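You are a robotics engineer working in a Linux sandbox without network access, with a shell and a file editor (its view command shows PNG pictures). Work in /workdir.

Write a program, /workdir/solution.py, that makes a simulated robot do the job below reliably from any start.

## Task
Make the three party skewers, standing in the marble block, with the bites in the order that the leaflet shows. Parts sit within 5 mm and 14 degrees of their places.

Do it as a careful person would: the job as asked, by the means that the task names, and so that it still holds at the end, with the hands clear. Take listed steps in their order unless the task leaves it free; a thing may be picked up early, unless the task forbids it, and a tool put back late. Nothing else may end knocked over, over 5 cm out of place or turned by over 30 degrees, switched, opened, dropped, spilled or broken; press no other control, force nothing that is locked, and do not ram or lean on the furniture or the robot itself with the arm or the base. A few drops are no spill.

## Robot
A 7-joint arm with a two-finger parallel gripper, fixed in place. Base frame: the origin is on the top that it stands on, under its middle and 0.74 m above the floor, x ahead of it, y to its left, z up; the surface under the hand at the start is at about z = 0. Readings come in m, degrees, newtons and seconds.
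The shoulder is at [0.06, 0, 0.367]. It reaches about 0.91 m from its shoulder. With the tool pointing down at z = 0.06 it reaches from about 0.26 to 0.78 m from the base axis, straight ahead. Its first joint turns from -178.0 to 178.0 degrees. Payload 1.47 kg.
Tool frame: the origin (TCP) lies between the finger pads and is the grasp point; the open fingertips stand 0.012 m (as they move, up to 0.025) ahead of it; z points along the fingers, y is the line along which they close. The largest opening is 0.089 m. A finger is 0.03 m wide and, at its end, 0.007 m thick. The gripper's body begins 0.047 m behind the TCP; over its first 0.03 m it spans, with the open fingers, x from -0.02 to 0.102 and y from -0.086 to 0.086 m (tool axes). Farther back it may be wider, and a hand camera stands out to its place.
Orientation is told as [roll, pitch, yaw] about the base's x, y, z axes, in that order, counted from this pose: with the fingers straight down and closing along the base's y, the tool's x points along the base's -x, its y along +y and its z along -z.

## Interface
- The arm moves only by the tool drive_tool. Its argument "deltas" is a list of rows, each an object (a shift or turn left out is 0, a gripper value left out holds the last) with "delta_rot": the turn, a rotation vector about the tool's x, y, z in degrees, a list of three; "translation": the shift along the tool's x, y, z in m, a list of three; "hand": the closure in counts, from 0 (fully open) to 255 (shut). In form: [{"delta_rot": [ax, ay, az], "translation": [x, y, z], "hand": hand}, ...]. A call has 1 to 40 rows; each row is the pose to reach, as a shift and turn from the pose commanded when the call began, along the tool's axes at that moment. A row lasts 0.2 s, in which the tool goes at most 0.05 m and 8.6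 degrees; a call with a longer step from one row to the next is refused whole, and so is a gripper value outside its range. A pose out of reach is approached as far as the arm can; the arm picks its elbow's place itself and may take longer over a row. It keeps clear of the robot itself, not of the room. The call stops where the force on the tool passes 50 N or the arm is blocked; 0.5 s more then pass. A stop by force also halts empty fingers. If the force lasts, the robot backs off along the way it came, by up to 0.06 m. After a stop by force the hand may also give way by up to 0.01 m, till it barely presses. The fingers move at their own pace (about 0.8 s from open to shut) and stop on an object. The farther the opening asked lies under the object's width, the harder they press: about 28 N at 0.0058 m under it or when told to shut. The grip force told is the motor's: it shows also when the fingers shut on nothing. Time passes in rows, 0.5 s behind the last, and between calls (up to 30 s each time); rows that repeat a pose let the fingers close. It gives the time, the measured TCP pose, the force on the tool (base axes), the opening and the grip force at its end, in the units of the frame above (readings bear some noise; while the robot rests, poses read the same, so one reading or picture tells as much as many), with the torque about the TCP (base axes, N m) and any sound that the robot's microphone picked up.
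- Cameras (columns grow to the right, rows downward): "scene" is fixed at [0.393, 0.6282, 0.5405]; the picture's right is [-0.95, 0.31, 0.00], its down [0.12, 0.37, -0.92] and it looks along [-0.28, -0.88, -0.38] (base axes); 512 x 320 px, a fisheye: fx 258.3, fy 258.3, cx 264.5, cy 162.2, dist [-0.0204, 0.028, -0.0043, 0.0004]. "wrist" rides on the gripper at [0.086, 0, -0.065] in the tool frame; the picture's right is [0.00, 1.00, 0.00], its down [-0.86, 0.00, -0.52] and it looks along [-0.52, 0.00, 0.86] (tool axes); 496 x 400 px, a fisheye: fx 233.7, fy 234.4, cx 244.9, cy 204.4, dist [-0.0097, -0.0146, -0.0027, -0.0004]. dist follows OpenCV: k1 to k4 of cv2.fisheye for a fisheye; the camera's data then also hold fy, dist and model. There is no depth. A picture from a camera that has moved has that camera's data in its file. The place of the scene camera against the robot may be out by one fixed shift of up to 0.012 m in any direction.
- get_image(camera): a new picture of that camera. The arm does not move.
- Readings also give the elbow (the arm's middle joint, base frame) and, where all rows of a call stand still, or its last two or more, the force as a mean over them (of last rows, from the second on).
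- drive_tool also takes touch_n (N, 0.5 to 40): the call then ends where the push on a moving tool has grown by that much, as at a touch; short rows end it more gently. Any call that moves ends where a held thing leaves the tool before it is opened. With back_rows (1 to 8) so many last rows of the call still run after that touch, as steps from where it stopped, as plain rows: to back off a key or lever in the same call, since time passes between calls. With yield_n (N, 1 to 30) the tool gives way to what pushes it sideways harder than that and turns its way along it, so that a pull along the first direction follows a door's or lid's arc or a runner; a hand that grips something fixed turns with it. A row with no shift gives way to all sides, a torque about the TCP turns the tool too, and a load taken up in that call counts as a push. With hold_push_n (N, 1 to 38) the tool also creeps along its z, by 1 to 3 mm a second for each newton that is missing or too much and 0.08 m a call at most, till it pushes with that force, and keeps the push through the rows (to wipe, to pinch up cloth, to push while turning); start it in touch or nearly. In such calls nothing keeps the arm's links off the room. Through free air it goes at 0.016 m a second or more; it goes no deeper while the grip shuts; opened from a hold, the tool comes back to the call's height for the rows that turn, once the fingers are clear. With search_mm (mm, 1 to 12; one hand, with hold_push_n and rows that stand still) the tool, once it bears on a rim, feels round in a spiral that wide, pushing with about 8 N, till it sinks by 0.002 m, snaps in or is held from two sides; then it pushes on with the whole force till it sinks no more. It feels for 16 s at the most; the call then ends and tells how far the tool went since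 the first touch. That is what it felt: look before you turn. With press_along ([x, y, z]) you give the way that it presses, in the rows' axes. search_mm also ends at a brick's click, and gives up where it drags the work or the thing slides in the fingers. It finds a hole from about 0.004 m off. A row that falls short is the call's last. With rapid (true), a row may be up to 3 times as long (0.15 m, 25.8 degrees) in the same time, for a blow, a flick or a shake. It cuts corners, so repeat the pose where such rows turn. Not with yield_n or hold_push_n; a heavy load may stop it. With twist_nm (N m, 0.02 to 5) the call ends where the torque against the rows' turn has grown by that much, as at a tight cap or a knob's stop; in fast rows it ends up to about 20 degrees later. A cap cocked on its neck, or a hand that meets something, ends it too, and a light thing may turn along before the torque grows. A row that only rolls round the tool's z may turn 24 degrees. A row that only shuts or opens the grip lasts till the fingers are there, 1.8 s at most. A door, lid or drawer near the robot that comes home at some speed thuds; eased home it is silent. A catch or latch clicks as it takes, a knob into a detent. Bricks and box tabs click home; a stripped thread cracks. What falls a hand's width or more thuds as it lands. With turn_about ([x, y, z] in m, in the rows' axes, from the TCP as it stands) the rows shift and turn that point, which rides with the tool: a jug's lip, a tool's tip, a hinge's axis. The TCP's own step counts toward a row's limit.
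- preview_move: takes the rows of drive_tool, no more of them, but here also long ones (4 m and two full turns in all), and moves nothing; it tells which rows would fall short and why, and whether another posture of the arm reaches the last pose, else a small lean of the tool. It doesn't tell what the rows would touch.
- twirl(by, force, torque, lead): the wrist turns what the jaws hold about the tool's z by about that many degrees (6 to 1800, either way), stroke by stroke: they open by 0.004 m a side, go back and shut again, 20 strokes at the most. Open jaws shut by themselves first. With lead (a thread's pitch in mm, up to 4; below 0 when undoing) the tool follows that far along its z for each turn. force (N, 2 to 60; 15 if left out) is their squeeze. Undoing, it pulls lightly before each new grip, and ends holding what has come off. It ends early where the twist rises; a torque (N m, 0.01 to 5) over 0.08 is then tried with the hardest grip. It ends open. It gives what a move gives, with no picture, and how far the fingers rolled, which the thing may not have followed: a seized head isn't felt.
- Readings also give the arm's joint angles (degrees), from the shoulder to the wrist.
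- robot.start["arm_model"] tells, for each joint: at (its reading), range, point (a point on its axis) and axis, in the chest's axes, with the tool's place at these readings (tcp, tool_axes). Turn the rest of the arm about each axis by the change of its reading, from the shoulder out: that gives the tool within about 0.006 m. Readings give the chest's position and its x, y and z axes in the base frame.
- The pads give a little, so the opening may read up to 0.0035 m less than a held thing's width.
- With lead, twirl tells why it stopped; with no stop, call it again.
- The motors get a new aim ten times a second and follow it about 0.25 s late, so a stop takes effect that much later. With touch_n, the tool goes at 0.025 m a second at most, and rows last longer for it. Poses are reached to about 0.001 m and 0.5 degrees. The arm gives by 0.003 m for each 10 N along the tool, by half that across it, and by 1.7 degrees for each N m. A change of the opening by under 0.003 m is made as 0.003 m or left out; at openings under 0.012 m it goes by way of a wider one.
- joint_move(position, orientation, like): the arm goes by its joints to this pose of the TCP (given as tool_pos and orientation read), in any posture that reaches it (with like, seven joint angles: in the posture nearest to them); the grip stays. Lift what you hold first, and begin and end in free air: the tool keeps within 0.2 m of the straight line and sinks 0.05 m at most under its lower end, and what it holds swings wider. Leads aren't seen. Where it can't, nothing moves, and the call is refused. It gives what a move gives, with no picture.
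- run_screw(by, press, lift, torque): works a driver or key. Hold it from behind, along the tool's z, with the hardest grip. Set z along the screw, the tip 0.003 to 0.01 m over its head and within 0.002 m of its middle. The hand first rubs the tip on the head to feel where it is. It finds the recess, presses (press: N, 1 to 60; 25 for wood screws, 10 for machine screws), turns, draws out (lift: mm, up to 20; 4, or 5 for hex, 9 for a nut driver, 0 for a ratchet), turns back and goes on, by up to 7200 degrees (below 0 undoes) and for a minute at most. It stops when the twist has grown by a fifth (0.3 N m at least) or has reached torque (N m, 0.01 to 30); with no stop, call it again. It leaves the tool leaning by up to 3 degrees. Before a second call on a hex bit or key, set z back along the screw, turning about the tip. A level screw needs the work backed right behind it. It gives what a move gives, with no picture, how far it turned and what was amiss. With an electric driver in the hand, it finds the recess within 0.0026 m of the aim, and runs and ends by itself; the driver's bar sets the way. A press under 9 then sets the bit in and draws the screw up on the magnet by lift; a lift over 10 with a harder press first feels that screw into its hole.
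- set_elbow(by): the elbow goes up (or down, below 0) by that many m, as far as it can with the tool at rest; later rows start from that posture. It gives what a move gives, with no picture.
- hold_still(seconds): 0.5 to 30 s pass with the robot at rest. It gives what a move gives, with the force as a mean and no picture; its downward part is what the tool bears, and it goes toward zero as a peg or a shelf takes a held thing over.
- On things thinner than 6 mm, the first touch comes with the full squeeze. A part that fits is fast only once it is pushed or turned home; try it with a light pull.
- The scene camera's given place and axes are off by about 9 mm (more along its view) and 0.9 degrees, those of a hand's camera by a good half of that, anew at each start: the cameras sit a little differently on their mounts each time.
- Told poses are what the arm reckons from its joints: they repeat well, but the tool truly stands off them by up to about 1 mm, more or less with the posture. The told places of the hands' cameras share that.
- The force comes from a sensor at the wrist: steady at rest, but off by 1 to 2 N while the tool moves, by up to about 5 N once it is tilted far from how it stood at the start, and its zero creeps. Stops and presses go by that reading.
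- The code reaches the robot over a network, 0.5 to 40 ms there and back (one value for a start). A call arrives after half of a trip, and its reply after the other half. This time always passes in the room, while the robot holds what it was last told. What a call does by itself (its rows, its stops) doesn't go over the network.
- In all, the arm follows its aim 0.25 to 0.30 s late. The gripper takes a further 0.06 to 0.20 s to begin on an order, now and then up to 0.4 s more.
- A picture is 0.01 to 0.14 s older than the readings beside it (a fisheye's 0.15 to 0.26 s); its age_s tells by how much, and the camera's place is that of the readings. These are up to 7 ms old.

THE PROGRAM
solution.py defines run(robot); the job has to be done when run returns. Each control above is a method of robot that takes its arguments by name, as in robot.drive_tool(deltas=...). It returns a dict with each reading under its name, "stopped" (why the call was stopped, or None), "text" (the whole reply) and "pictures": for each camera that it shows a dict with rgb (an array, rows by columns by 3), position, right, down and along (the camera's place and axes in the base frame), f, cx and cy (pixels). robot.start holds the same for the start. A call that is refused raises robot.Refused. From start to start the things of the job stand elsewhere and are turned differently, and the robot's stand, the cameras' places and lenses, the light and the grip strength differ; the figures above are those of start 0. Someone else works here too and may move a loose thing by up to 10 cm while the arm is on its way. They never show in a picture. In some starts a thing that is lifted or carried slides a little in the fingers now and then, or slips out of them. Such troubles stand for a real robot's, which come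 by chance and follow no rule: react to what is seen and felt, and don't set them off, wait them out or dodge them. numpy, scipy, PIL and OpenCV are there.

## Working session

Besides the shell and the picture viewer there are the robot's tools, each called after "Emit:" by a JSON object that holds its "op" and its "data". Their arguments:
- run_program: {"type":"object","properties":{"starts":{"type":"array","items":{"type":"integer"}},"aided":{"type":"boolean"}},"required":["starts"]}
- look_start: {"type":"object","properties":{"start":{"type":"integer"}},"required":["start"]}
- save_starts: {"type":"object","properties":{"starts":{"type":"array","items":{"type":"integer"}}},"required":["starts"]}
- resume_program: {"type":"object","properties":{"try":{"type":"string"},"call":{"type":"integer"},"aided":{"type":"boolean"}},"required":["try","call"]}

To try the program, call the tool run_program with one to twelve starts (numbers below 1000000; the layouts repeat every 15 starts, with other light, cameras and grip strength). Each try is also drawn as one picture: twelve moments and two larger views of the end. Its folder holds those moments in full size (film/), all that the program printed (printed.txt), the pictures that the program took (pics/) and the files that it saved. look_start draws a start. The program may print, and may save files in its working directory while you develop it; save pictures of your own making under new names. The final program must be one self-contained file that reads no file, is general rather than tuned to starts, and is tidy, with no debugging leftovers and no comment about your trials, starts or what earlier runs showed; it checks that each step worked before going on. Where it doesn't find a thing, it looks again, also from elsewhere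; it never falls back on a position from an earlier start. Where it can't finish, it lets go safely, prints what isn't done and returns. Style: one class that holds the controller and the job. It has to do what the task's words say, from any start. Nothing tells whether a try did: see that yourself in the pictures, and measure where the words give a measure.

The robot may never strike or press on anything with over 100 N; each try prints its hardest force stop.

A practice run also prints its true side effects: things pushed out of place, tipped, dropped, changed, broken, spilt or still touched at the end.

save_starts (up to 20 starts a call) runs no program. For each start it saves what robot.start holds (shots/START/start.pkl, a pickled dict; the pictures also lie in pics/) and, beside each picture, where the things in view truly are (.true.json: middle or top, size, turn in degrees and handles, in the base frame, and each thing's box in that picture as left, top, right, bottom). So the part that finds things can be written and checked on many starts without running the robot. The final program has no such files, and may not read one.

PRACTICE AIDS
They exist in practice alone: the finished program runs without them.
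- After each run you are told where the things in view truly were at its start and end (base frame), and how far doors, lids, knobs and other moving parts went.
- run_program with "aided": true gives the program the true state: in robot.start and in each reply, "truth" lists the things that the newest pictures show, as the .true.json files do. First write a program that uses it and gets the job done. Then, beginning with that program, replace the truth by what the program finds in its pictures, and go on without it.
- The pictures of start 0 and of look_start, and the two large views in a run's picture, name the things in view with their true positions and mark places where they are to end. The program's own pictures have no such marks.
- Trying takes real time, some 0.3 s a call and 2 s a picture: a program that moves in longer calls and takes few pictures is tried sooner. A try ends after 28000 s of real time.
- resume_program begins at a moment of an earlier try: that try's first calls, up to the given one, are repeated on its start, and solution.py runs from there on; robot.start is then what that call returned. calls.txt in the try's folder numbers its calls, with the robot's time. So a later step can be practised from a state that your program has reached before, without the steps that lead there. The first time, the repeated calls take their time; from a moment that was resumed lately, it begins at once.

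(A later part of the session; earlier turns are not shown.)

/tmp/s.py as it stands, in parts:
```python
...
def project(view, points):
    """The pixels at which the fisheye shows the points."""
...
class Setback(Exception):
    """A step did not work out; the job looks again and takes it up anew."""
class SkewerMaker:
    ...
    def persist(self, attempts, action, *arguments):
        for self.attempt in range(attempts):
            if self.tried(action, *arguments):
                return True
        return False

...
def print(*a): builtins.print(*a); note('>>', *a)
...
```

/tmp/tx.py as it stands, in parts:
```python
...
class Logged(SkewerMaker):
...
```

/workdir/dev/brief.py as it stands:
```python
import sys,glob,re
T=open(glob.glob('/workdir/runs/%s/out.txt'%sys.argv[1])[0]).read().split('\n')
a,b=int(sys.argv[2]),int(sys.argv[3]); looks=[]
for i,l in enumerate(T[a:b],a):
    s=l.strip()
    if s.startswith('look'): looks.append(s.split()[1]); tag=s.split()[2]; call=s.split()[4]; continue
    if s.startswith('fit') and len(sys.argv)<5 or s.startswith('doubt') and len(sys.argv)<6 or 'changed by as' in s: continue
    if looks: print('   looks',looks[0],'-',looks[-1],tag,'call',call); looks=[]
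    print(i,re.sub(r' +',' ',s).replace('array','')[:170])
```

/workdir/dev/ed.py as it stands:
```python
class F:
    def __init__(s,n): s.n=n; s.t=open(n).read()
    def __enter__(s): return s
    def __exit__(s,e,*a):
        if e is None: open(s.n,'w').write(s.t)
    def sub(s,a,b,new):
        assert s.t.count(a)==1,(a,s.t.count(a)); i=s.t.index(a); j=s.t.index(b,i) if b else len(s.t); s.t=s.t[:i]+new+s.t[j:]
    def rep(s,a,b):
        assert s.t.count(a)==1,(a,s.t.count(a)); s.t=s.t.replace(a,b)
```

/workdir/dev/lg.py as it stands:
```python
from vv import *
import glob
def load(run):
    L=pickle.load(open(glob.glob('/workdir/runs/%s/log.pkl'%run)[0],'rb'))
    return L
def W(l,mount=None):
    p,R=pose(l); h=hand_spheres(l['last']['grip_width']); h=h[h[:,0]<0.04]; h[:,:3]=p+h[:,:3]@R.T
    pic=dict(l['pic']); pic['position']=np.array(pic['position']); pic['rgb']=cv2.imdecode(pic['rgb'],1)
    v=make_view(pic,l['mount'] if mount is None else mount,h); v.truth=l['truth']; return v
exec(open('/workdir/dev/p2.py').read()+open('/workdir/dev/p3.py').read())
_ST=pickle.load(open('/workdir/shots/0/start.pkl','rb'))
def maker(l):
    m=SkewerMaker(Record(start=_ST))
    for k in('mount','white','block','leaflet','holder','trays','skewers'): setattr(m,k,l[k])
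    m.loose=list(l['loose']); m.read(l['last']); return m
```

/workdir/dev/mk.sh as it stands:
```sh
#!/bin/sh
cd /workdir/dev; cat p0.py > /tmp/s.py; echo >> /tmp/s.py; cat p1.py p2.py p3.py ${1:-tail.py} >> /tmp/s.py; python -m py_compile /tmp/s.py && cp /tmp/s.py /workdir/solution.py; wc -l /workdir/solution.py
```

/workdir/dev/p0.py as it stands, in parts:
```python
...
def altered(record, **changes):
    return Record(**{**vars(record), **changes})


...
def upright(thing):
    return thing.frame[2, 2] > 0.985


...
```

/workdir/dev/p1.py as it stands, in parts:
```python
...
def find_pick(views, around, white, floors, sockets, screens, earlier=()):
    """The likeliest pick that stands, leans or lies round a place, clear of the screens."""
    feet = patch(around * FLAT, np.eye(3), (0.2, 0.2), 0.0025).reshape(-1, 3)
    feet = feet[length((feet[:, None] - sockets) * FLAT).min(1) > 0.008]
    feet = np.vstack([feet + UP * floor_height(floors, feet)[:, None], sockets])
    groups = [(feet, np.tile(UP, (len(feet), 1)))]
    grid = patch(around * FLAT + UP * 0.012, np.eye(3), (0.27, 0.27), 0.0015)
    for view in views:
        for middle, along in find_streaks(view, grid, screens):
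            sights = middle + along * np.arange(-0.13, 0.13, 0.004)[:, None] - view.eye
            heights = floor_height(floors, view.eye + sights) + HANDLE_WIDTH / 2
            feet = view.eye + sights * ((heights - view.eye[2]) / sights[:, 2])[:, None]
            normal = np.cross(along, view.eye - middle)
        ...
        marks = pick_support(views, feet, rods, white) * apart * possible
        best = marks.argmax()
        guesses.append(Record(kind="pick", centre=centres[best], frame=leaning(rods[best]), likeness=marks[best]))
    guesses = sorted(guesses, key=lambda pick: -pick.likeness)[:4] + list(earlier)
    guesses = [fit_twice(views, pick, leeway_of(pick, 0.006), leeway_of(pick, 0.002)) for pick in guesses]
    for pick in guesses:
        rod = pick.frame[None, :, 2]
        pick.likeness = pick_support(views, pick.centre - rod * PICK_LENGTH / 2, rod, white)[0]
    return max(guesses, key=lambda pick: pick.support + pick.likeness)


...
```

Emit:
{"op": "run_program", "data": {"starts": [314,6319,212,215,203,211,208,201], "aided": true}}

```text
start 314: the program ran to its end; ended at 186 s after 136 calls; force stops 0; side effects: none; picture: runs/042_start314/film.png
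truly, at the start (base frame, m): marble block middle [0.46, -0.087, 0.016], turned -59.0 degrees; party pick middle [0.323, 0.221, 0.074], turned -48.0 degrees; cucumber chunk middle [0.238, 0.062, 0.012], turned -48.0 degrees; mozzarella pearl middle [0.629, -0.293, 0.015], turned -52.0 degrees; pierced tomato middle [0.67, -0.345, 0.016], turned -52.0 degrees; queen olive middle [0.589, -0.241, 0.015], turned -52.0 degrees; party pick middle [0.364, 0.176, 0.074], turned -48.0 degrees; salami chunk middle [0.283, 0.013, 0.012], turned -48.0 degrees; cheddar cube middle [0.194, 0.11, 0.014], turned -48.0 degrees; cucumber chunk middle [0.345, 0.07, 0.012], turned -48.0 degrees; pierced tomato middle [0.66, -0.186, 0.016], turned -52.0 degrees; party pick middle [0.404, 0.132, 0.074], turned -48.0 degrees; cheddar cube middle [0.301, 0.119, 0.014], turned -48.0 degrees; salami chunk middle [0.256, 0.168, 0.012], turned -48.0 degrees; mozzarella pearl middle [0.741, -0.29, 0.015], turned -52.0 degrees; queen olive middle [0.701, -0.238, 0.015], turned -52.0 degrees
truly, at the end (base frame, m): marble block middle [0.46, -0.087, 0.016], turned -59.0 degrees; party pick middle [0.496, -0.148, 0.078], turned -77.0 degrees; cucumber chunk middle [0.238, 0.062, 0.012], turned -48.0 degrees; mozzarella pearl middle [0.629, -0.293, 0.015], turned -52.0 degrees; pierced tomato middle [0.67, -0.345, 0.016], turned -52.0 degrees; queen olive middle [0.589, -0.241, 0.015], turned -52.0 degrees; party pick middle [0.46, -0.087, 0.078], turned -115.0 degrees; salami chunk middle [0.283, 0.013, 0.012], turned -48.0 degrees; cheddar cube middle [0.194, 0.11, 0.014], turned -48.0 degrees; cucumber chunk middle [0.346, 0.07, 0.012], turned -48.0 degrees; pierced tomato middle [0.66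, -0.186, 0.016], turned -52.0 degrees; party pick middle [0.424, -0.027, 0.078], turned -113.0 degrees; cheddar cube middle [0.301, 0.119, 0.014], turned -48.0 degrees; salami chunk middle [0.257, 0.168, 0.012], turned -48.0 degrees; mozzarella pearl middle [0.741, -0.29, 0.015], turned -52.0 degrees; queen olive middle [0.701, -0.238, 0.015], turned -52.0 degrees

start 6319: the program ran to its end; ended at 600 s after 385 calls; force stops 0; side effects: none; picture: runs/042_start6319/film.png
truly, at the start (base frame, m): marble block middle [0.452, -0.052, 0.016], turned -73.0 degrees; party pick middle [0.296, 0.246, 0.074], turned -40.0 degrees; cucumber chunk middle [0.232, 0.077, 0.012], turned -40.0 degrees; mozzarella pearl middle [0.606, -0.273, 0.015], turned -40.0 degrees; pierced tomato middle [0.656, -0.316, 0.016], turned -40.0 degrees; queen olive middle [0.555, -0.231, 0.015], turned -40.0 degrees; party pick middle [0.342, 0.207, 0.074], turned -40.0 degrees; salami chunk middle [0.283, 0.035, 0.012], turned -40.0 degrees; cheddar cube middle [0.182, 0.12, 0.014], turned -40.0 degrees; cucumber chunk middle [0.337, 0.1, 0.012], turned -40.0 degrees; pierced tomato middle [0.614, -0.162, 0.016], turned -40.0 degrees; party pick middle [0.388, 0.169, 0.074], turned -40.0 degrees; cheddar cube middle [0.287, 0.142, 0.014], turned -40.0 degrees; salami chunk middle [0.236, 0.185, 0.012], turned -40.0 degrees; mozzarella pearl middle [0.714, -0.247, 0.015], turned -40.0 degrees; queen olive middle [0.664, -0.205, 0.015], turned -40.0 degrees
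truly, at the end (base frame, m): marble block middle [0.452, -0.052, 0.016], turned -73.0 degrees; party pick middle [0.472, -0.119, 0.078], turned -160.0 degrees; cucumber chunk middle [0.232, 0.077, 0.012], turned -40.0 degrees; mozzarella pearl middle [0.606, -0.273, 0.015], turned -40.0 degrees; pierced tomato middle [0.656, -0.316, 0.016], turned -40.0 degrees; queen olive middle [0.555, -0.231, 0.015], turned -40.0 degrees; party pick middle [0.452, -0.052, 0.078], turned -163.0 degrees; salami chunk middle [0.283, 0.035, 0.012], turned -40.0 degrees; cheddar cube middle [0.182, 0.12, 0.014], turned -40.0 degrees; cucumber chunk middle [0.337, 0.1, 0.012], turned -40.0 degrees; pierced tomato middle [0.614, -0.162, 0.016], turned -40.0 degrees; party pick middle [0.431, 0.015, 0.078], turned -19.0 degrees; cheddar cube middle [0.287, 0.142, 0.014], turned -40.0 degrees; salami chunk middle [0.237, 0.185, 0.012], turned -40.0 degrees; mozzarella pearl middle [0.714, -0.247, 0.015], turned -40.0 degrees; queen olive middle [0.664, -0.205, 0.015], turned -40.0 degrees
Setback: the pick is not in the fingers
Setback: the pick is not in the fingers
Setback: the pick does not go in
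Setback: the pick does not go in

start 212: the program ran to its end; ended at 187 s after 130 calls; force stops 0; side effects: none; picture: runs/042_start212/film.png
truly, at the start (base frame, m): marble block middle [0.415, -0.055, 0.016], turned -35.0 degrees; party pick middle [0.308, 0.259, 0.074], turned -45.0 degrees; cucumber chunk middle [0.231, 0.096, 0.012], turned -45.0 degrees; mozzarella pearl middle [0.598, -0.26, 0.015], turned -41.0 degrees; pierced tomato middle [0.648, -0.304, 0.016], turned -41.0 degrees; queen olive middle [0.549, -0.216, 0.015], turned -41.0 degrees; party pick middle [0.351, 0.216, 0.074], turned -45.0 degrees; salami chunk middle [0.277, 0.049, 0.012], turned -45.0 degrees; cheddar cube middle [0.184, 0.143, 0.014], turned -45.0 degrees; cucumber chunk middle [0.337, 0.11, 0.012], turned -45.0 degrees; pierced tomato middle [0.609, -0.149, 0.016], turned -41.0 degrees; party pick middle [0.393, 0.174, 0.074], turned -45.0 degrees; cheddar cube middle [0.291, 0.156, 0.014], turned -45.0 degrees; salami chunk middle [0.244, 0.203, 0.012], turned -45.0 degrees; mozzarella pearl middle [0.707, -0.236, 0.015], turned -41.0 degrees; queen olive middle [0.658, -0.192, 0.015], turned -41.0 degrees
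truly, at the end (base frame, m): marble block middle [0.415, -0.055, 0.016], turned -35.0 degrees; party pick middle [0.473, -0.096, 0.078], turned -53.0 degrees; cucumber chunk middle [0.231, 0.096, 0.012], turned -45.0 degrees; mozzarella pearl middle [0.598, -0.26, 0.015], turned -41.0 degrees; pierced tomato middle [0.648, -0.304, 0.016], turned -41.0 degrees; queen olive middle [0.549, -0.216, 0.015], turned -41.0 degrees; party pick middle [0.415, -0.056, 0.078], turned -90.0 degrees; salami chunk middle [0.277, 0.049, 0.012], turned -45.0 degrees; cheddar cube middle [0.184, 0.143, 0.014], turned -45.0 degrees; cucumber chunk middle [0.337, 0.11, 0.012], turned -45.0 degrees; pierced tomato middle [0.609, -0.149, 0.016], turned -41.0 degrees; party pick middle [0.358, -0.015, 0.078], turned -90.0 degrees; cheddar cube middle [0.291, 0.156, 0.014], turned -45.0 degrees; salami chunk middle [0.244, 0.203, 0.012], turned -45.0 degrees; mozzarella pearl middle [0.707, -0.236, 0.015], turned -41.0 degrees; queen olive middle [0.658, -0.192, 0.015], turned -41.0 degrees

start 215: the program ran to its end; ended at 228 s after 162 calls; force stops 0; side effects: none; picture: runs/042_start215/film.png
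truly, at the start (base frame, m): marble block middle [0.471, -0.07, 0.016], turned -44.0 degrees; party pick middle [0.317, 0.216, 0.074], turned -41.0 degrees; cucumber chunk middle [0.249, 0.049, 0.012], turned -41.0 degrees; mozzarella pearl middle [0.636, -0.289, 0.015], turned -42.0 degrees; pierced tomato middle [0.685, -0.333, 0.016], turned -42.0 degrees; queen olive middle [0.587, -0.245, 0.015], turned -42.0 degrees; party pick middle [0.362, 0.177, 0.074], turned -41.0 degrees; salami chunk middle [0.298, 0.006, 0.012], turned -41.0 degrees; cheddar cube middle [0.2, 0.093, 0.014], turned -41.0 degrees; cucumber chunk middle [0.355, 0.069, 0.012], turned -41.0 degrees; pierced tomato middle [0.648, -0.178, 0.016], turned -42.0 degrees; party pick middle [0.407, 0.137, 0.074], turned -41.0 degrees; cheddar cube middle [0.305, 0.113, 0.014], turned -41.0 degrees; salami chunk middle [0.256, 0.157, 0.012], turned -41.0 degrees; mozzarella pearl middle [0.746, -0.266, 0.015], turned -42.0 degrees; queen olive middle [0.697, -0.222, 0.015], turned -42.0 degrees
truly, at the end (base frame, m): marble block middle [0.533, -0.005, 0.016], turned -43.0 degrees; party pick middle [0.584, -0.052, 0.078], turned -115.0 degrees; cucumber chunk middle [0.249, 0.049, 0.012], turned -41.0 degrees; mozzarella pearl middle [0.636, -0.289, 0.015], turned -42.0 degrees; pierced tomato middle [0.685, -0.333, 0.016], turned -42.0 degrees; queen olive middle [0.587, -0.245, 0.015], turned -42.0 degrees; party pick middle [0.533, -0.005, 0.078], turned -99.0 degrees; salami chunk middle [0.298, 0.006, 0.012], turned -41.0 degrees; cheddar cube middle [0.199, 0.093, 0.014], turned -41.0 degrees; cucumber chunk middle [0.355, 0.069, 0.012], turned -41.0 degrees; pierced tomato middle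 [0.648, -0.178, 0.016], turned -42.0 degrees; party pick middle [0.481, 0.043, 0.078], turned -98.0 degrees; cheddar cube middle [0.305, 0.113, 0.014], turned -41.0 degrees; salami chunk middle [0.256, 0.157, 0.012], turned -41.0 degrees; mozzarella pearl middle [0.746, -0.266, 0.015], turned -42.0 degrees; queen olive middle [0.697, -0.222, 0.015], turned -42.0 degrees
Setback: the views of the block disagree

start 203: the program ran to its end; ended at 1827 s after 969 calls; force stops 0; side effects: none; picture: runs/042_start203/film.png
truly, at the start (base frame, m): marble block middle [0.286, 0.146, 0.016], turned -114.0 degrees; party pick middle [0.362, 0.495, 0.074], turned -84.0 degrees; cucumber chunk middle [0.2, 0.416, 0.012], turned -84.0 degrees; mozzarella pearl middle [0.241, -0.127, 0.015], turned -85.0 degrees; pierced tomato middle [0.247, -0.193, 0.016], turned -85.0 degrees; queen olive middle [0.235, -0.061, 0.015], turned -85.0 degrees; party pick middle [0.368, 0.435, 0.074], turned -84.0 degrees; salami chunk middle [0.207, 0.351, 0.012], turned -84.0 degrees; cheddar cube middle [0.192, 0.482, 0.014], turned -84.0 degrees; cucumber chunk middle [0.291, 0.36, 0.012], turned -84.0 degrees; pierced tomato middle [0.325, -0.053, 0.016], turned -85.0 degrees; party pick middle [0.375, 0.376, 0.074], turned -84.0 degrees; cheddar cube middle [0.284, 0.426, 0.014], turned -84.0 degrees; salami chunk middle [0.277, 0.492, 0.012], turned -84.0 degrees; mozzarella pearl middle [0.336, -0.185, 0.015], turned -85.0 degrees; queen olive middle [0.331, -0.119, 0.015], turned -85.0 degrees
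truly, at the end (base frame, m): marble block middle [0.286, 0.146, 0.016], turned -114.0 degrees; cucumber chunk middle [0.2, 0.416, 0.012], turned -84.0 degrees; salami chunk middle [0.207, 0.351, 0.012], turned -84.0 degrees; cheddar cube middle [0.192, 0.482, 0.014], turned -84.0 degrees; cucumber chunk middle [0.291, 0.36, 0.012], turned -84.0 degrees; cheddar cube middle [0.284, 0.426, 0.014], turned -84.0 degrees; salami chunk middle [0.277, 0.492, 0.012], turned -84.0 degrees; green napkin middle [0.178, 0.846, 0.02], its own corners [[0.085, 0.809, 0.001], [0.138, 0.917, 0.001], [0.156, 0.882, 0.029], [0.272, 0.741, 0.001]], 25% lying open; pick tray middle [0.269, 0.424, 0.009], turned -84.0 degrees
Setback: the pick does not go in
Setback: no pick is in sight
Setback: the pick is not where it was
Setback: the arm does not get there
Setback: the pick is not where it was
Setback: no pick is in sight

start 211: the program ran to its end; ended at 214 s after 143 calls; force stops 0; side effects: none; picture: runs/042_start211/film.png
truly, at the start (base frame, m): marble block middle [0.276, -0.136, 0.016], turned -106.0 degrees; party pick middle [0.369, 0.192, 0.074], turned -85.0 degrees; cucumber chunk middle [0.204, 0.119, 0.012], turned -85.0 degrees; mozzarella pearl middle [0.237, -0.424, 0.015], turned -93.0 degrees; pierced tomato middle [0.234, -0.49, 0.016], turned -93.0 degrees; queen olive middle [0.241, -0.358, 0.015], turned -93.0 degrees; party pick middle [0.374, 0.132, 0.074], turned -85.0 degrees; salami chunk middle [0.21, 0.053, 0.012], turned -85.0 degrees; cheddar cube middle [0.199, 0.184, 0.014], turned -85.0 degrees; cucumber chunk middle [0.294, 0.06, 0.012], turned -85.0 degrees; pierced tomato middle [0.331, -0.363, 0.016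], turned -93.0 degrees; party pick middle [0.378, 0.072, 0.074], turned -85.0 degrees; cheddar cube middle [0.289, 0.125, 0.014], turned -85.0 degrees; salami chunk middle [0.284, 0.191, 0.012], turned -85.0 degrees; mozzarella pearl middle [0.323, -0.495, 0.015], turned -93.0 degrees; queen olive middle [0.327, -0.429, 0.015], turned -93.0 degrees
truly, at the end (base frame, m): marble block middle [0.276, -0.136, 0.016], turned -106.0 degrees; party pick middle [0.257, -0.203, 0.078], turned -175.0 degrees; cucumber chunk middle [0.204, 0.119, 0.012], turned -85.0 degrees; mozzarella pearl middle [0.237, -0.424, 0.015], turned -93.0 degrees; pierced tomato middle [0.234, -0.49, 0.016], turned -93.0 degrees; queen olive middle [0.241, -0.358, 0.015], turned -93.0 degrees; party pick middle [0.276, -0.136, 0.078], turned -144.0 degrees; salami chunk middle [0.21, 0.053, 0.012], turned -85.0 degrees; cheddar cube middle [0.199, 0.184, 0.014], turned -85.0 degrees; cucumber chunk middle [0.294, 0.06, 0.012], turned -85.0 degrees; pierced tomato middle [0.331, -0.363, 0.016], turned -93.0 degrees; party pick middle [0.295, -0.068, 0.078], turned 169.0 degrees; cheddar cube middle [0.289, 0.125, 0.014], turned -85.0 degrees; salami chunk middle [0.284, 0.191, 0.012], turned -85.0 degrees; queen olive middle [0.327, -0.429, 0.015], turned -93.0 degrees; bite tray middle [0.282, -0.427, 0.006], turned -93.0 degrees
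Setback: the pick is not in the fingers

start 208: the program ran to its end; ended at 189 s after 132 calls; force stops 0; side effects: none; picture: runs/042_start208/film.png
truly, at the start (base frame, m): marble block middle [0.251, 0.359, 0.016], turned -87.0 degrees; party pick middle [0.374, 0.683, 0.074], turned -88.0 degrees; cucumber chunk middle [0.207, 0.617, 0.012], turned -88.0 degrees; mozzarella pearl middle [0.241, 0.082, 0.015], turned -81.0 degrees; pierced tomato middle [0.251, 0.017, 0.016], turned -81.0 degrees; queen olive middle [0.23, 0.147, 0.015], turned -81.0 degrees; party pick middle [0.377, 0.623, 0.074], turned -88.0 degrees; salami chunk middle [0.21, 0.551, 0.012], turned -88.0 degrees; cheddar cube middle [0.204, 0.683, 0.014], turned -88.0 degrees; cucumber chunk middle [0.295, 0.554, 0.012], turned -88.0 degrees; pierced tomato middle [0.319, 0.162, 0.016], turned -81.0 degrees; party pick middle [0.379, 0.564, 0.074], turned -88.0 degrees; cheddar cube middle [0.292, 0.62, 0.014], turned -88.0 degrees; salami chunk middle [0.289, 0.686, 0.012], turned -88.0 degrees; mozzarella pearl middle [0.34, 0.031, 0.015], turned -81.0 degrees; queen olive middle [0.329, 0.096, 0.015], turned -81.0 degrees
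truly, at the end (base frame, m): marble block middle [0.251, 0.359, 0.016], turned -87.0 degrees; party pick middle [0.254, 0.289, 0.078], turned 19.0 degrees; cucumber chunk middle [0.207, 0.617, 0.012], turned -88.0 degrees; mozzarella pearl middle [0.241, 0.082, 0.015], turned -81.0 degrees; pierced tomato middle [0.251, 0.017, 0.016], turned -81.0 degrees; queen olive middle [0.23, 0.147, 0.015], turned -81.0 degrees; party pick middle [0.25, 0.359, 0.078], turned -30.0 degrees; salami chunk middle [0.21, 0.551, 0.012], turned -88.0 degrees; cheddar cube middle [0.204, 0.683, 0.014], turned -88.0 degrees; cucumber chunk middle [0.295, 0.554, 0.012], turned -88.0 degrees; pierced tomato middle [0.319, 0.162, 0.016], turned -81.0 degrees; party pick middle [0.247, 0.429, 0.078], turned -32.0 degrees; cheddar cube middle [0.292, 0.62, 0.014], turned -88.0 degrees; salami chunk middle [0.289, 0.686, 0.012], turned -88.0 degrees; mozzarella pearl middle [0.34, 0.031, 0.015], turned -81.0 degrees; queen olive middle [0.329, 0.096, 0.015], turned -81.0 degrees

start 201: the program ran to its end; ended at 187 s after 133 calls; force stops 0; side effects: none; picture: runs/042_start201/film.png
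truly, at the start (base frame, m): marble block middle [0.456, 0.28, 0.016], turned -7.0 degrees; party pick middle [0.142, 0.394, 0.074], turned 2.0 degrees; cucumber chunk middle [0.206, 0.225, 0.012], turned 2.0 degrees; mozzarella pearl middle [0.701, 0.24, 0.015], turned -3.0 degrees; pierced tomato middle [0.767, 0.237, 0.016], turned -3.0 degrees; queen olive middle [0.635, 0.244, 0.015], turned -3.0 degrees; party pick middle [0.201, 0.395, 0.074], turned 2.0 degrees; salami chunk middle [0.272, 0.227, 0.012], turned 2.0 degrees; cheddar cube middle [0.14, 0.224, 0.014], turned 2.0 degrees; cucumber chunk middle [0.27, 0.312, 0.012], turned 2.0 degrees; pierced tomato middle [0.64, 0.334, 0.016], turned -3.0 degrees; party pick middle [0.261, 0.397, 0.074], turned 2.0 degrees; cheddar cube middle [0.204, 0.31, 0.014], turned 2.0 degrees; salami chunk middle [0.138, 0.309, 0.012], turned 2.0 degrees; mozzarella pearl middle [0.772, 0.327, 0.015], turned -3.0 degrees; queen olive middle [0.706, 0.33, 0.015], turned -3.0 degrees
truly, at the end (base frame, m): marble block middle [0.456, 0.28, 0.016], turned -7.0 degrees; party pick middle [0.525, 0.272, 0.078], turned -86.0 degrees; cucumber chunk middle [0.206, 0.225, 0.012], turned 2.0 degrees; mozzarella pearl middle [0.701, 0.24, 0.015], turned -3.0 degrees; pierced tomato middle [0.767, 0.237, 0.016], turned -3.0 degrees; queen olive middle [0.635, 0.244, 0.015], turned -3.0 degrees; party pick middle [0.456, 0.28, 0.078], turned -62.0 degrees; salami chunk middle [0.272, 0.227, 0.012], turned 2.0 degrees; cheddar cube middle [0.14, 0.223, 0.014], turned 2.0 degrees; cucumber chunk middle [0.27, 0.312, 0.012], turned 2.0 degrees; pierced tomato middle [0.64, 0.334, 0.016], turned -3.0 degrees; party pick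 middle [0.387, 0.288, 0.078], turned -62.0 degrees; cheddar cube middle [0.204, 0.31, 0.014], turned 2.0 degrees; salami chunk middle [0.138, 0.308, 0.012], turned 2.0 degrees; mozzarella pearl middle [0.772, 0.327, 0.015], turned -3.0 degrees; queen olive middle [0.706, 0.33, 0.015], turned -3.0 degrees
```

```bash
cd /workdir/runs; for s in 314 6319 215 211 203 212 208 201; do echo == $s; grep -E "BIAS|feel|plan " 042_start$s/out.txt | sed 's/array//g; s/  */ /g; s/plan pick \[[^]]*\] (/\nT/; s/, .lean.*//; s/feel pick//' | tr '\n' ' ' | sed 's/ T/\nT/g' | cut -c1-150; echo; done | grep -v '^ *$'
```

```text
== 314
T0  BIAS [1.3 2.7]   depth 24.9 probes 3  
T0  BIAS [ 2.4 -1.8]   depth 24.2 probes 2  
T0  BIAS [-2. 2.2]   depth 25.9 probes 4 
== 6319
T0  BIAS [-0.7 -2.9]   depth 22.2 probes 1  
T0  
T0  
T0  BIAS [2.8 1.2]   depth None probes 11  
T54  BIAS [ 1. -2.8]   depth None probes 11  
T54  BIAS [1.4 2.7]   depth 15.5 probes 1  
T0  BIAS [-2.3 2. ]   depth 22.1 probes 1 
== 215
T0  BIAS [2.5 1.6]   depth 21.3 probes 3  
T0  BIAS [-2.3 -2. ]   depth 26.1 probes 2  
T0  BIAS [1.5 2.6]   depth 24.6 probes 3 
== 211
T10  
T10  BIAS [1. 2.8]   depth 21.3 probes 3  
T10  BIAS [ 0.9 -2.8]   depth 22.5 probes 2  
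T10  BIAS [-3. -0.2]   depth 23.2 probes 1 
== 203
T0  BIAS [-3. -0.5]   depth 23.6 probes 2  
T10  BIAS [ 1.3 -2.7]   depth 24.2 probes 2  
T20  BIAS [-2.2 2.1]   depth None probes 11 
== 212
T0  BIAS [-2.3 -1.9]   depth 26.6 probes 4  
T0  BIAS [-1.4 2.6]   depth 24.8 probes 3  
T0  BIAS [ 0.8 -2.9]   depth 17.6 probes 1 
== 208
T0  BIAS [ 0. -3.]   depth 26.1 probes 2  
T0  BIAS [-3. 0.5]   depth 25.6 probes 4  
T10  BIAS [-1.7 2.5]   depth 22.2 probes 3 
== 201
T0  BIAS [2.9 0.6]   depth 25.7 probes 3  
T0  BIAS [-0. 3.]   depth 25.0 probes 3  
T0  BIAS [-0.6 -2.9]   depth 22.8 probes 2 
```

```bash
cd /workdir/dev; n=$(grep -n "depth None" ../runs/042_start203/out.txt | head -1 | cut -d: -f1); python brief.py 042_start203 $((n-3)) $((n+110)) | cut -c1-175
```

```text
101 !! 144 203.3 stopped in row 9: the force on the tool changed by a [0.1, 20.0, -23.6] [-0.01, -0.07, 0.0] [] [0.2616, 0.0804, 0.158] [-0.7, -0.2, 0.1] 0.0037 25.7
102 !! 147 207.7 stopped in row 9: the force on the tool changed by a [0.1, 20.0, -23.6] [0.05, -0.11, -0.03] [] [0.2594, 0.0857, 0.1584] [-1.1, -0.4, 0.1] 0.0037 25.3
103 feel pick depth None probes 11
104 >> Setback: the pick does not go in
105 STEP pick 2 1
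106 SET DOWN
107 !! REFUSED joint_move it found no way there; nothing moved {'position': [0.38280414432260407, -0.14171629295803562, 0.1957166248893759], 'orientation': [0.0, 19.999999999
   looks 29 - 32 sightings call 168
115 stray 3 pick [ 0.3748 -0.1452 0.074 ] like 0.23 sup 0.45 lean 0 err [-0.2 0.8 0. ] 1
   looks 33 - 36 inspect_pick call 180
120 stray 4 pick [ 0.3749 -0.1459 0.074 ] like 0.24 sup 0.40 lean 0 err [-0.1 0.1 0. ] 1
121 inspected None pick [ 0.3748 -0.1452 0.074 ] like 0.23 sup 0.45 lean 0 err [-0.2 0.8 0. ] 1
   looks 37 - 39 sightings call 189
125 stray 3 pick [ 0.3749 -0.1456 0.074 ] like 0.23 sup 0.47 lean 0 err [-0.1 0.4 0. ] 1
   looks 40 - 43 inspect_pick call 201
130 stray 4 pick [ 0.3753 -0.1459 0.074 ] like 0.19 sup 0.40 lean 0 err [0.3 0.1 0. ] 1
131 inspected None pick [ 0.3749 -0.1456 0.074 ] like 0.23 sup 0.47 lean 0 err [-0.1 0.4 0. ] 1
   looks 44 - 46 sightings call 210
135 stray 3 pick [ 0.3748 -0.146 0.074 ] like 0.18 sup 0.43 lean 0 err [-0.2 -0. 0. ] 1
   looks 47 - 50 inspect_pick call 222
140 stray 4 pick [ 0.375 -0.146 0.074] like 0.20 sup 0.40 lean 0 err [-0. 0. 0.] 1
141 inspected None pick [ 0.3748 -0.146 0.074 ] like 0.18 sup 0.43 lean 0 err [-0.2 -0. 0. ] 1
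   looks 51 - 51 sightings call 225
143 !! REFUSED joint_move it found no way there; nothing moved {'position': [0.13681754082397324, -0.22527371610790364, 0.2881616707730006], 'orientation': [0.0, -5.000000000
144 !! REFUSED joint_move it found no way there; nothing moved {'position': [0.13681754082397324, -0.22527371610790364, 0.2881616707730006], 'orientation': [0.0, -5.000000000
   looks 52 - 53 sightings call 233
147 stray 3 pick [ 0.375 -0.145 0.074] like 0.19 sup 0.46 lean 0 err [0. 1. 0.] 1
   looks 54 - 57 inspect_pick call 245
152 stray 4 pick [ 0.3748 -0.1458 0.074 ] like 0.21 sup 0.40 lean 0 err [-0.2 0.2 0. ] 1
153 inspected None pick [ 0.375 -0.145 0.074] like 0.19 sup 0.46 lean 0 err [0. 1. 0.] 1
   looks 58 - 60 sightings call 256
157 stray 3 pick [ 0.3772 -0.1499 0.0799] like 0.13 sup 0.32 lean 3 err [ 2.2 -3.9 5.9] 1
   looks 61 - 63 sightings call 265
161 stray 3 pick [ 0.3664 -0.1708 0.0703] like 0.07 sup 0.28 lean 21 err [ -8.6 -24.8 -3.7] 1
   looks 64 - 65 sightings call 272
164 stray 2 pick [ 0.4091 -0.2241 0.0734] like 0.06 sup 0.46 lean 16 err [ 34.1 -78.1 -0.6] 1
   looks 66 - 68 sightings call 282
168 stray 3 pick [0.2413 0.5044 0.0206] like 0.04 sup 0.30 lean 90 err [-71.7 294.4 -57.4] 0
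   looks 69 - 71 sightings call 291
172 stray 3 pick [0.3226 0.397 0.0487] like 0.13 sup 0.27 lean 60 err [ 9.6 187. -29.3] 0
173 !! REFUSED joint_move it found no way there; nothing moved {'position': [0.08451474349725141, -0.28350453376379475, 0.35], 'orientation': [0.0, 4.999999999999995, 156.055
174 !! REFUSED joint_move it found no way there; nothing moved {'position': [0.08451474349725141, -0.28350453376379475, 0.35], 'orientation': [0.0, 4.999999999999995, 156.055
175 !! REFUSED joint_move it found no way there; nothing moved {'position': [0.08451474349725141, -0.28350453376379475, 0.35], 'orientation': [0.0, 4.999999999999995, 156.055
176 !! REFUSED joint_move it found no way there; nothing moved {'position': [0.08451474349725141, -0.28350453376379475, 0.35], 'orientation': [0.0, 4.999999999999995, 156.055
   looks 72 - 74 sightings call 304
180 stray 3 pick [ 0.2354 -0.1911 0.0756] like 0.08 sup 0.21 lean 12 err [-139.6 -45.1 1.6] 1
   looks 75 - 76 sightings call 310
183 stray 2 pick [-0.135 -0.4319 0.0115] like 0.04 sup 0.28 lean 86 err [-510. -285.9 -62.5] 1
   looks 77 - 79 sightings call 320
187 stray 3 pick [0.4756 0.1945 0.0434] like 0.00 sup 0.28 lean 51 err [162.6 -15.5 -34.6] 0
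   looks 80 - 82 sightings call 331
191 stray 3 pick [0.3351 0.114 0.0714] like 0.00 sup 0.20 lean 27 err [ 49.1 -32. -6.6] 0
   looks 83 - 85 sightings call 340
195 stray 3 pick [0.4254 0.356 0.0667] like 0.01 sup 0.28 lean 32 err [112.4 146. -11.3] 0
   looks 86 - 88 sightings call 349
199 stray 3 pick [0.3467 0.4066 0.042 ] like 0.14 sup 0.35 lean 71 err [ 33.7 196.6 -36. ] 0
   looks 89 - 90 sightings call 355
202 stray 2 pick [0.6511 0.7671 0.0233] like 0.00 sup 0.28 lean 79 err [338.1 557.1 -54.7] 0
   looks 91 - 93 sightings call 364
206 stray 3 pick [0.3821 0.4259 0.0723] like 0.05 sup 0.30 lean 42 err [ 69.1 215.9 -5.7] 0
   looks 94 - 95 sightings call 370
209 stray 2 pick [0.4151 0.4149 0.0799] like 0.04 sup 0.21 lean 36 err [102.1 204.9 1.9] 0
   looks 96 - 98 sightings call 379
213 stray 3 pick [0.1895 0.4784 0.074 ] like 0.09 sup 0.12 lean 0 err [-123.5 268.4 -4. ] 0
```

View /workdir/runs/042_start203/film.png

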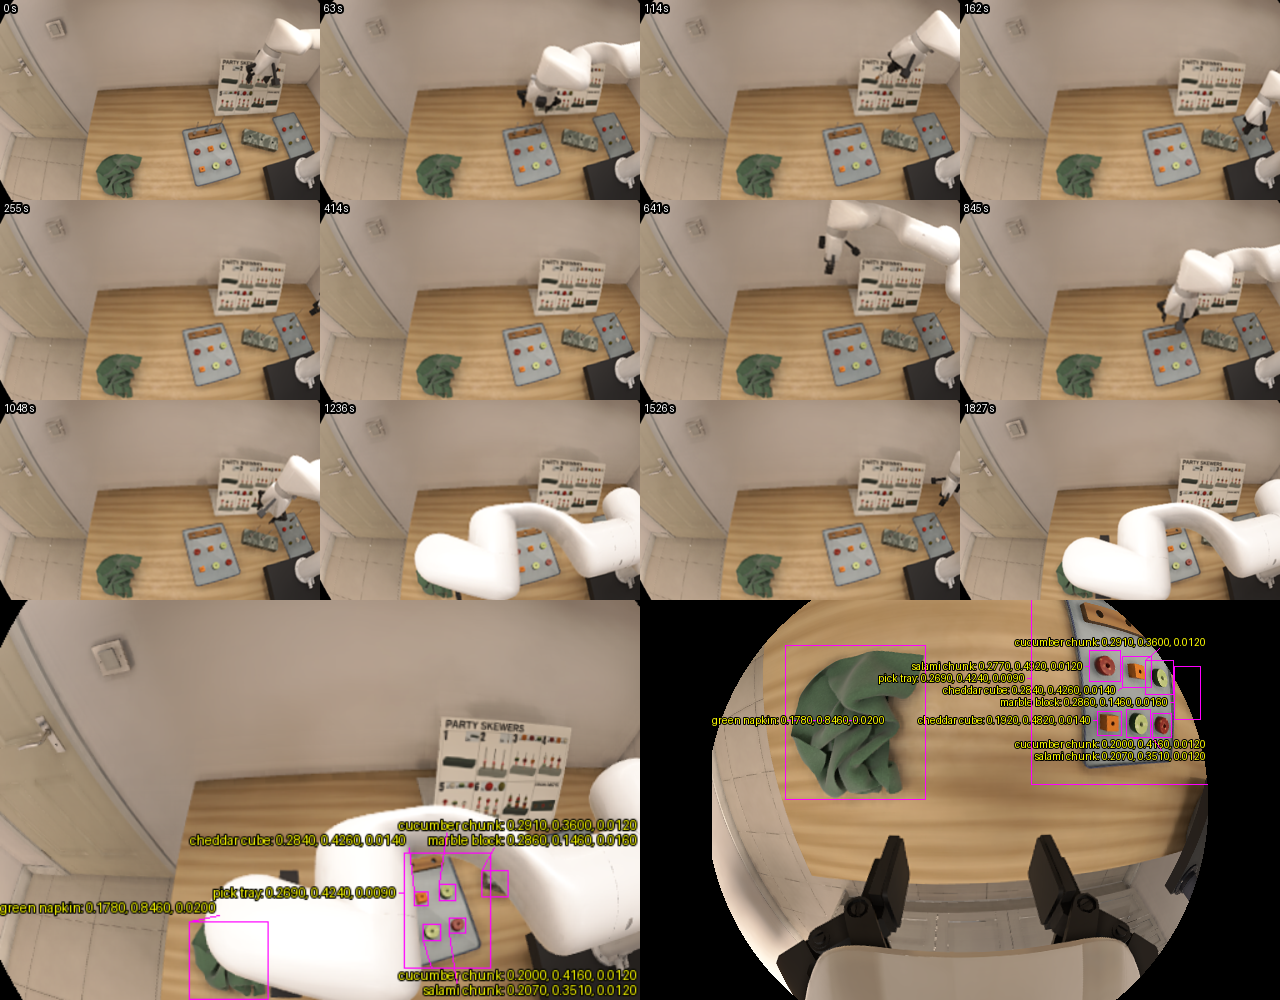

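```bash
cd /workdir/dev; cat > t_st.py <<'E'
import glob,re,numpy as np
R=[]
for f in sorted(glob.glob('/workdir/runs/0[234]*/out.txt')):
    run=f.split('/')[-2]
    if run<'025': continue
    tag=None; prev=None
    for l in open(f):
        s=l.split()
        if s and s[0]=='look': tag=s[2]
        m=re.match(r'\s*stray (\d+) pick \[(.*?)\] like (\S+) sup (\S+) lean (\S+) err \[(.*?)\]',l)
        if m:
            c=np.array(m[2].split(),float); e=np.linalg.norm(np.array(m[6].split(),float))
            d=1000*np.linalg.norm(c-prev) if prev is not None else 999; prev=c
            R.append((run,tag,int(m[1]),float(m[3]),float(m[4]),float(m[5]),e,d))
for tag in('sightings','inspect_pick'):
    T=[r for r in R if r[1]==tag and r[6]<8]; Fa=[r for r in R if r[1]==tag and r[6]>20]
    print(tag,len(T),len(Fa))
    for r in sorted(T,key=lambda r:r[3])[:14]: print('  true  %s n%d like %.2f sup %.2f lean %.0f err %.1f d %.0f'%(r[0],*r[2:]))
    for r in sorted(Fa,key=lambda r:-r[3])[:14]: print('  false %s n%d like %.2f sup %.2f lean %.0f err %.1f d %.0f'%(r[0],*r[2:]))
E
python t_st.py; cat > t_v.py <<'E'
from lg import *
L=load('042_start203'); row=[]
for i in range(30,37):
    l=L[i]; v=W(l); c=np.array([0.375,-0.146,0.06]); x,y=np.int32(project(v,c))
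    im=np.pad(np.uint8(v.rgb)[...,::-1],((90,90),(90,90),(0,0)))[y:y+180,x+50:x+130]
    row.append(cv2.resize(im,None,fx=2.6,fy=2.6,interpolation=cv2.INTER_CUBIC))
cv2.imwrite('/tmp/a.png',np.hstack(row))
E
python t_v.py
```

```text
sightings 138 466
  true  042_start203 n2 like 0.01 sup 0.31 lean 9 err 5.2 d 7
  true  042_start203 n3 like 0.05 sup 0.35 lean 3 err 6.5 d 7
  true  042_start203 n3 like 0.11 sup 0.39 lean 0 err 0.3 d 0
  true  042_start203 n3 like 0.11 sup 0.47 lean 0 err 1.0 d 0
  true  027_start214 n3 like 0.13 sup 0.26 lean 47 err 5.9 d 197
  true  042_start203 n3 like 0.13 sup 0.32 lean 3 err 7.4 d 8
  true  042_start203 n3 like 0.13 sup 0.34 lean 3 err 7.7 d 7
  true  027_start212 n3 like 0.14 sup 0.29 lean 0 err 5.7 d 182
  true  027_start207 n3 like 0.15 sup 0.53 lean 0 err 0.7 d 160
  true  042_start203 n2 like 0.15 sup 0.49 lean 0 err 0.8 d 292
  true  025_start203 n3 like 0.17 sup 0.49 lean 84 err 1.8 d 383
  true  042_start203 n3 like 0.18 sup 0.43 lean 0 err 0.2 d 1
  true  026_start206 n3 like 0.19 sup 0.38 lean 91 err 6.6 d 443
  true  042_start203 n3 like 0.19 sup 0.46 lean 0 err 1.0 d 1
  false 025_start203 n3 like 0.60 sup 0.58 lean 89 err 226.1 d 16
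  false 027_start212 n2 like 0.52 sup 0.48 lean 68 err 235.6 d 119
  false 025_start203 n3 like 0.44 sup 0.53 lean 85 err 57.3 d 243
  false 027_start212 n3 like 0.42 sup 0.28 lean 0 err 25.3 d 126
  false 025_start203 n2 like 0.40 sup 0.56 lean 84 err 246.0 d 1024
  false 027_start212 n2 like 0.40 sup 0.41 lean 86 err 78.1 d 103
  false 025_start203 n3 like 0.38 sup 0.54 lean 89 err 247.7 d 17
  false 025_start205 n1 like 0.36 sup 0.43 lean 47 err 42.5 d 51
  false 025_start203 n3 like 0.35 sup 0.50 lean 81 err 247.3 d 413
  false 025_start203 n3 like 0.35 sup 0.46 lean 92 err 253.1 d 385
  false 025_start203 n3 like 0.33 sup 0.42 lean 93 err 52.0 d 164
  false 025_start204 n3 like 0.32 sup 0.51 lean 85 err 89.1 d 59
  false 026_start206 n3 like 0.31 sup 0.23 lean 0 err 61.2 d 131
  false 025_start203 n2 like 0.30 sup 0.39 lean 96 err 249.2 d 680
inspect_pick 178 47
  true  027_start206 n4 like 0.01 sup 0.47 lean 0 err 1.5 d 1
  true  027_start206 n4 like 0.03 sup 0.49 lean 0 err 1.6 d 1
  true  042_start203 n4 like 0.15 sup 0.44 lean 0 err 0.3 d 0
  true  042_start203 n4 like 0.15 sup 0.42 lean 0 err 0.6 d 0
  true  042_start203 n4 like 0.19 sup 0.40 lean 0 err 0.3 d 1
  true  042_start203 n4 like 0.19 sup 0.44 lean 0 err 0.4 d 0
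  true  042_start203 n4 like 0.19 sup 0.44 lean 0 err 0.6 d 6
  true  042_start203 n4 like 0.19 sup 0.43 lean 0 err 0.2 d 1
  true  042_start203 n4 like 0.20 sup 0.40 lean 0 err 0.0 d 0
  true  042_start203 n4 like 0.20 sup 0.42 lean 0 err 0.4 d 0
  true  026_start203 n4 like 0.21 sup 0.42 lean 83 err 0.4 d 2
  true  042_start203 n4 like 0.21 sup 0.40 lean 0 err 0.3 d 1
  true  025_start203 n4 like 0.22 sup 0.44 lean 83 err 0.6 d 1
  true  027_start212 n4 like 0.22 sup 0.48 lean 0 err 1.0 d 0
  false 025_start203 n4 like 0.38 sup 0.46 lean 91 err 52.2 d 60
  false 025_start203 n2 like 0.36 sup 0.28 lean 71 err 23.3 d 159
  false 027_start212 n4 like 0.35 sup 0.26 lean 52 err 28.6 d 247
  false 025_start203 n4 like 0.34 sup 0.45 lean 91 err 253.9 d 9
  false 025_start203 n4 like 0.32 sup 0.46 lean 92 err 261.8 d 19
  false 025_start203 n1 like 0.30 sup 0.41 lean 57 err 43.4 d 86
  false 025_start203 n4 like 0.29 sup 0.41 lean 89 err 253.7 d 34
  false 025_start203 n4 like 0.29 sup 0.40 lean 89 err 246.5 d 36
  false 027_start212 n4 like 0.25 sup 0.25 lean 55 err 26.2 d 248
  false 027_start212 n4 like 0.24 sup 0.15 lean 0 err 21.6 d 50
  false 025_start203 n4 like 0.23 sup 0.40 lean 80 err 249.3 d 12
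  false 025_start203 n4 like 0.20 sup 0.40 lean 90 err 237.5 d 45
  false 025_start203 n4 like 0.19 sup 0.35 lean 95 err 254.9 d 32
  false 025_start203 n1 like 0.18 sup 0.29 lean 66 err 72.4 d 72
```

View /tmp/a.png

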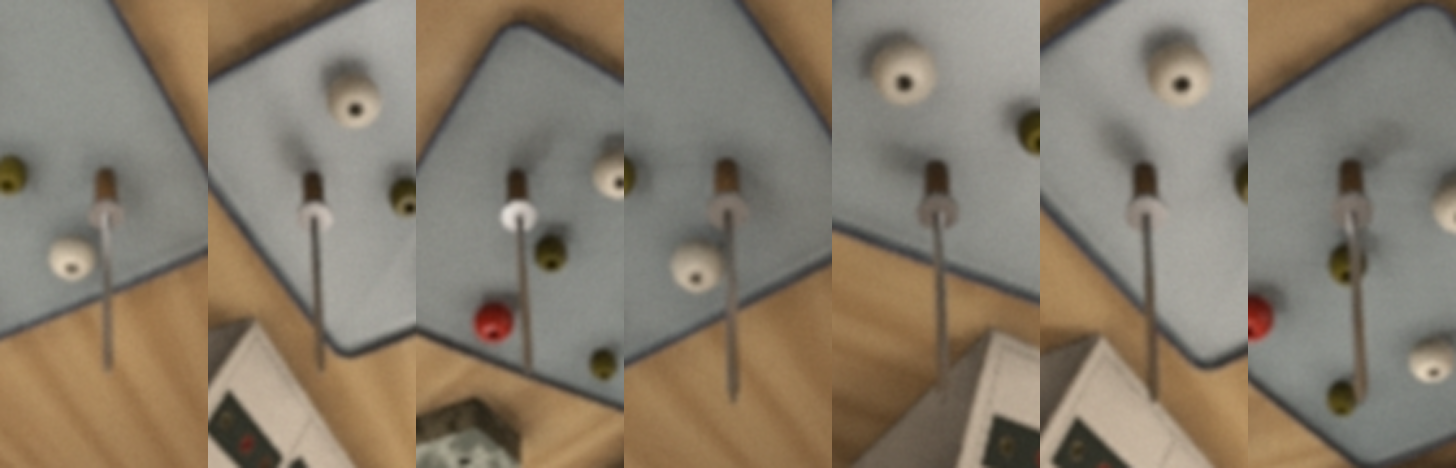

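```bash
cd /workdir/dev; cat >> t_st.py <<'E'
print('-----')
for tag in('sightings','inspect_pick'):
    print(tag,'true upright',sorted(r[4] for r in R if r[1]==tag and r[5]<10 and r[6]<4)[:12])
    print(tag,'false upright',sorted(((r[4],r[3],r[2],round(r[6]),r[0][:12]) for r in R if r[1]==tag and r[5]<10 and r[6]>10),reverse=True)[:10])
E
python t_st.py | sed -n '/-----/,$p'
```

```text
-----
sightings true upright [0.39, 0.39, 0.4, 0.4, 0.41, 0.42, 0.42, 0.42, 0.43, 0.43, 0.43, 0.43]
sightings false upright [(0.42, 0.22, 2, 16, '027_start206'), (0.41, 0.09, 2, 15, '027_start212'), (0.39, 0.09, 3, 15, '027_start212'), (0.37, 0.24, 2, 20, '027_start212'), (0.37, 0.21, 3, 22, '027_start212'), (0.36, 0.2, 3, 22, '027_start212'), (0.34, 0.12, 3, 17, '027_start212'), (0.34, 0.07, 3, 15, '027_start212'), (0.33, 0.41, 3, 10, '027_start212'), (0.32, 0.07, 2, 214, '025_start203')]
inspect_pick true upright [0.4, 0.4, 0.4, 0.4, 0.41, 0.42, 0.42, 0.42, 0.42, 0.42, 0.42, 0.43]
inspect_pick false upright [(0.29, 0.26, 4, 17, '027_start206'), (0.27, 0.22, 4, 16, '027_start212'), (0.25, 0.16, 4, 19, '027_start212'), (0.16, 0.11, 4, 201, '027_start212'), (0.15, 0.24, 4, 22, '027_start212')]
```

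```bash
cd /workdir/dev; python - <<'E'
from ed import F
with F('p1.py') as f:
    f.rep('''    return max(guesses, key=lambda pick: pick.support + pick.likeness)
''','''    pick = max(guesses, key=lambda pick: pick.support + pick.likeness)
    return altered(pick, likeness=max(pick.likeness, upright(pick) * (pick.support - 0.1)))
''')
    f.rep('''    """The likeliest pick that stands, leans or lies round a place, clear of the screens."""''','''    """The likeliest pick that stands, leans or lies round a place, clear of the screens.

    The guard of a standing pick hides much of its handle, so its outline alone may vouch for it.
    """''')
E
cat > tail_y.py <<'E'

def work(self):
    self.persist(4, self.survey)
    for slot in range(3): self.persist(5, self.advance, 'pick', slot)
Logged.work=work
_fw2=Logged.feel_way_in
def feel_way_in(self,over,*a):
    if self.attempt==0: raise Setback('forced')
    return _fw2(self,over,*a)
Logged.feel_way_in=feel_way_in
E
cat tail_dev.py tail_y.py > /tmp/tx.py; ./mk.sh /tmp/tx.py
```

```text
1697 /workdir/solution.py
```

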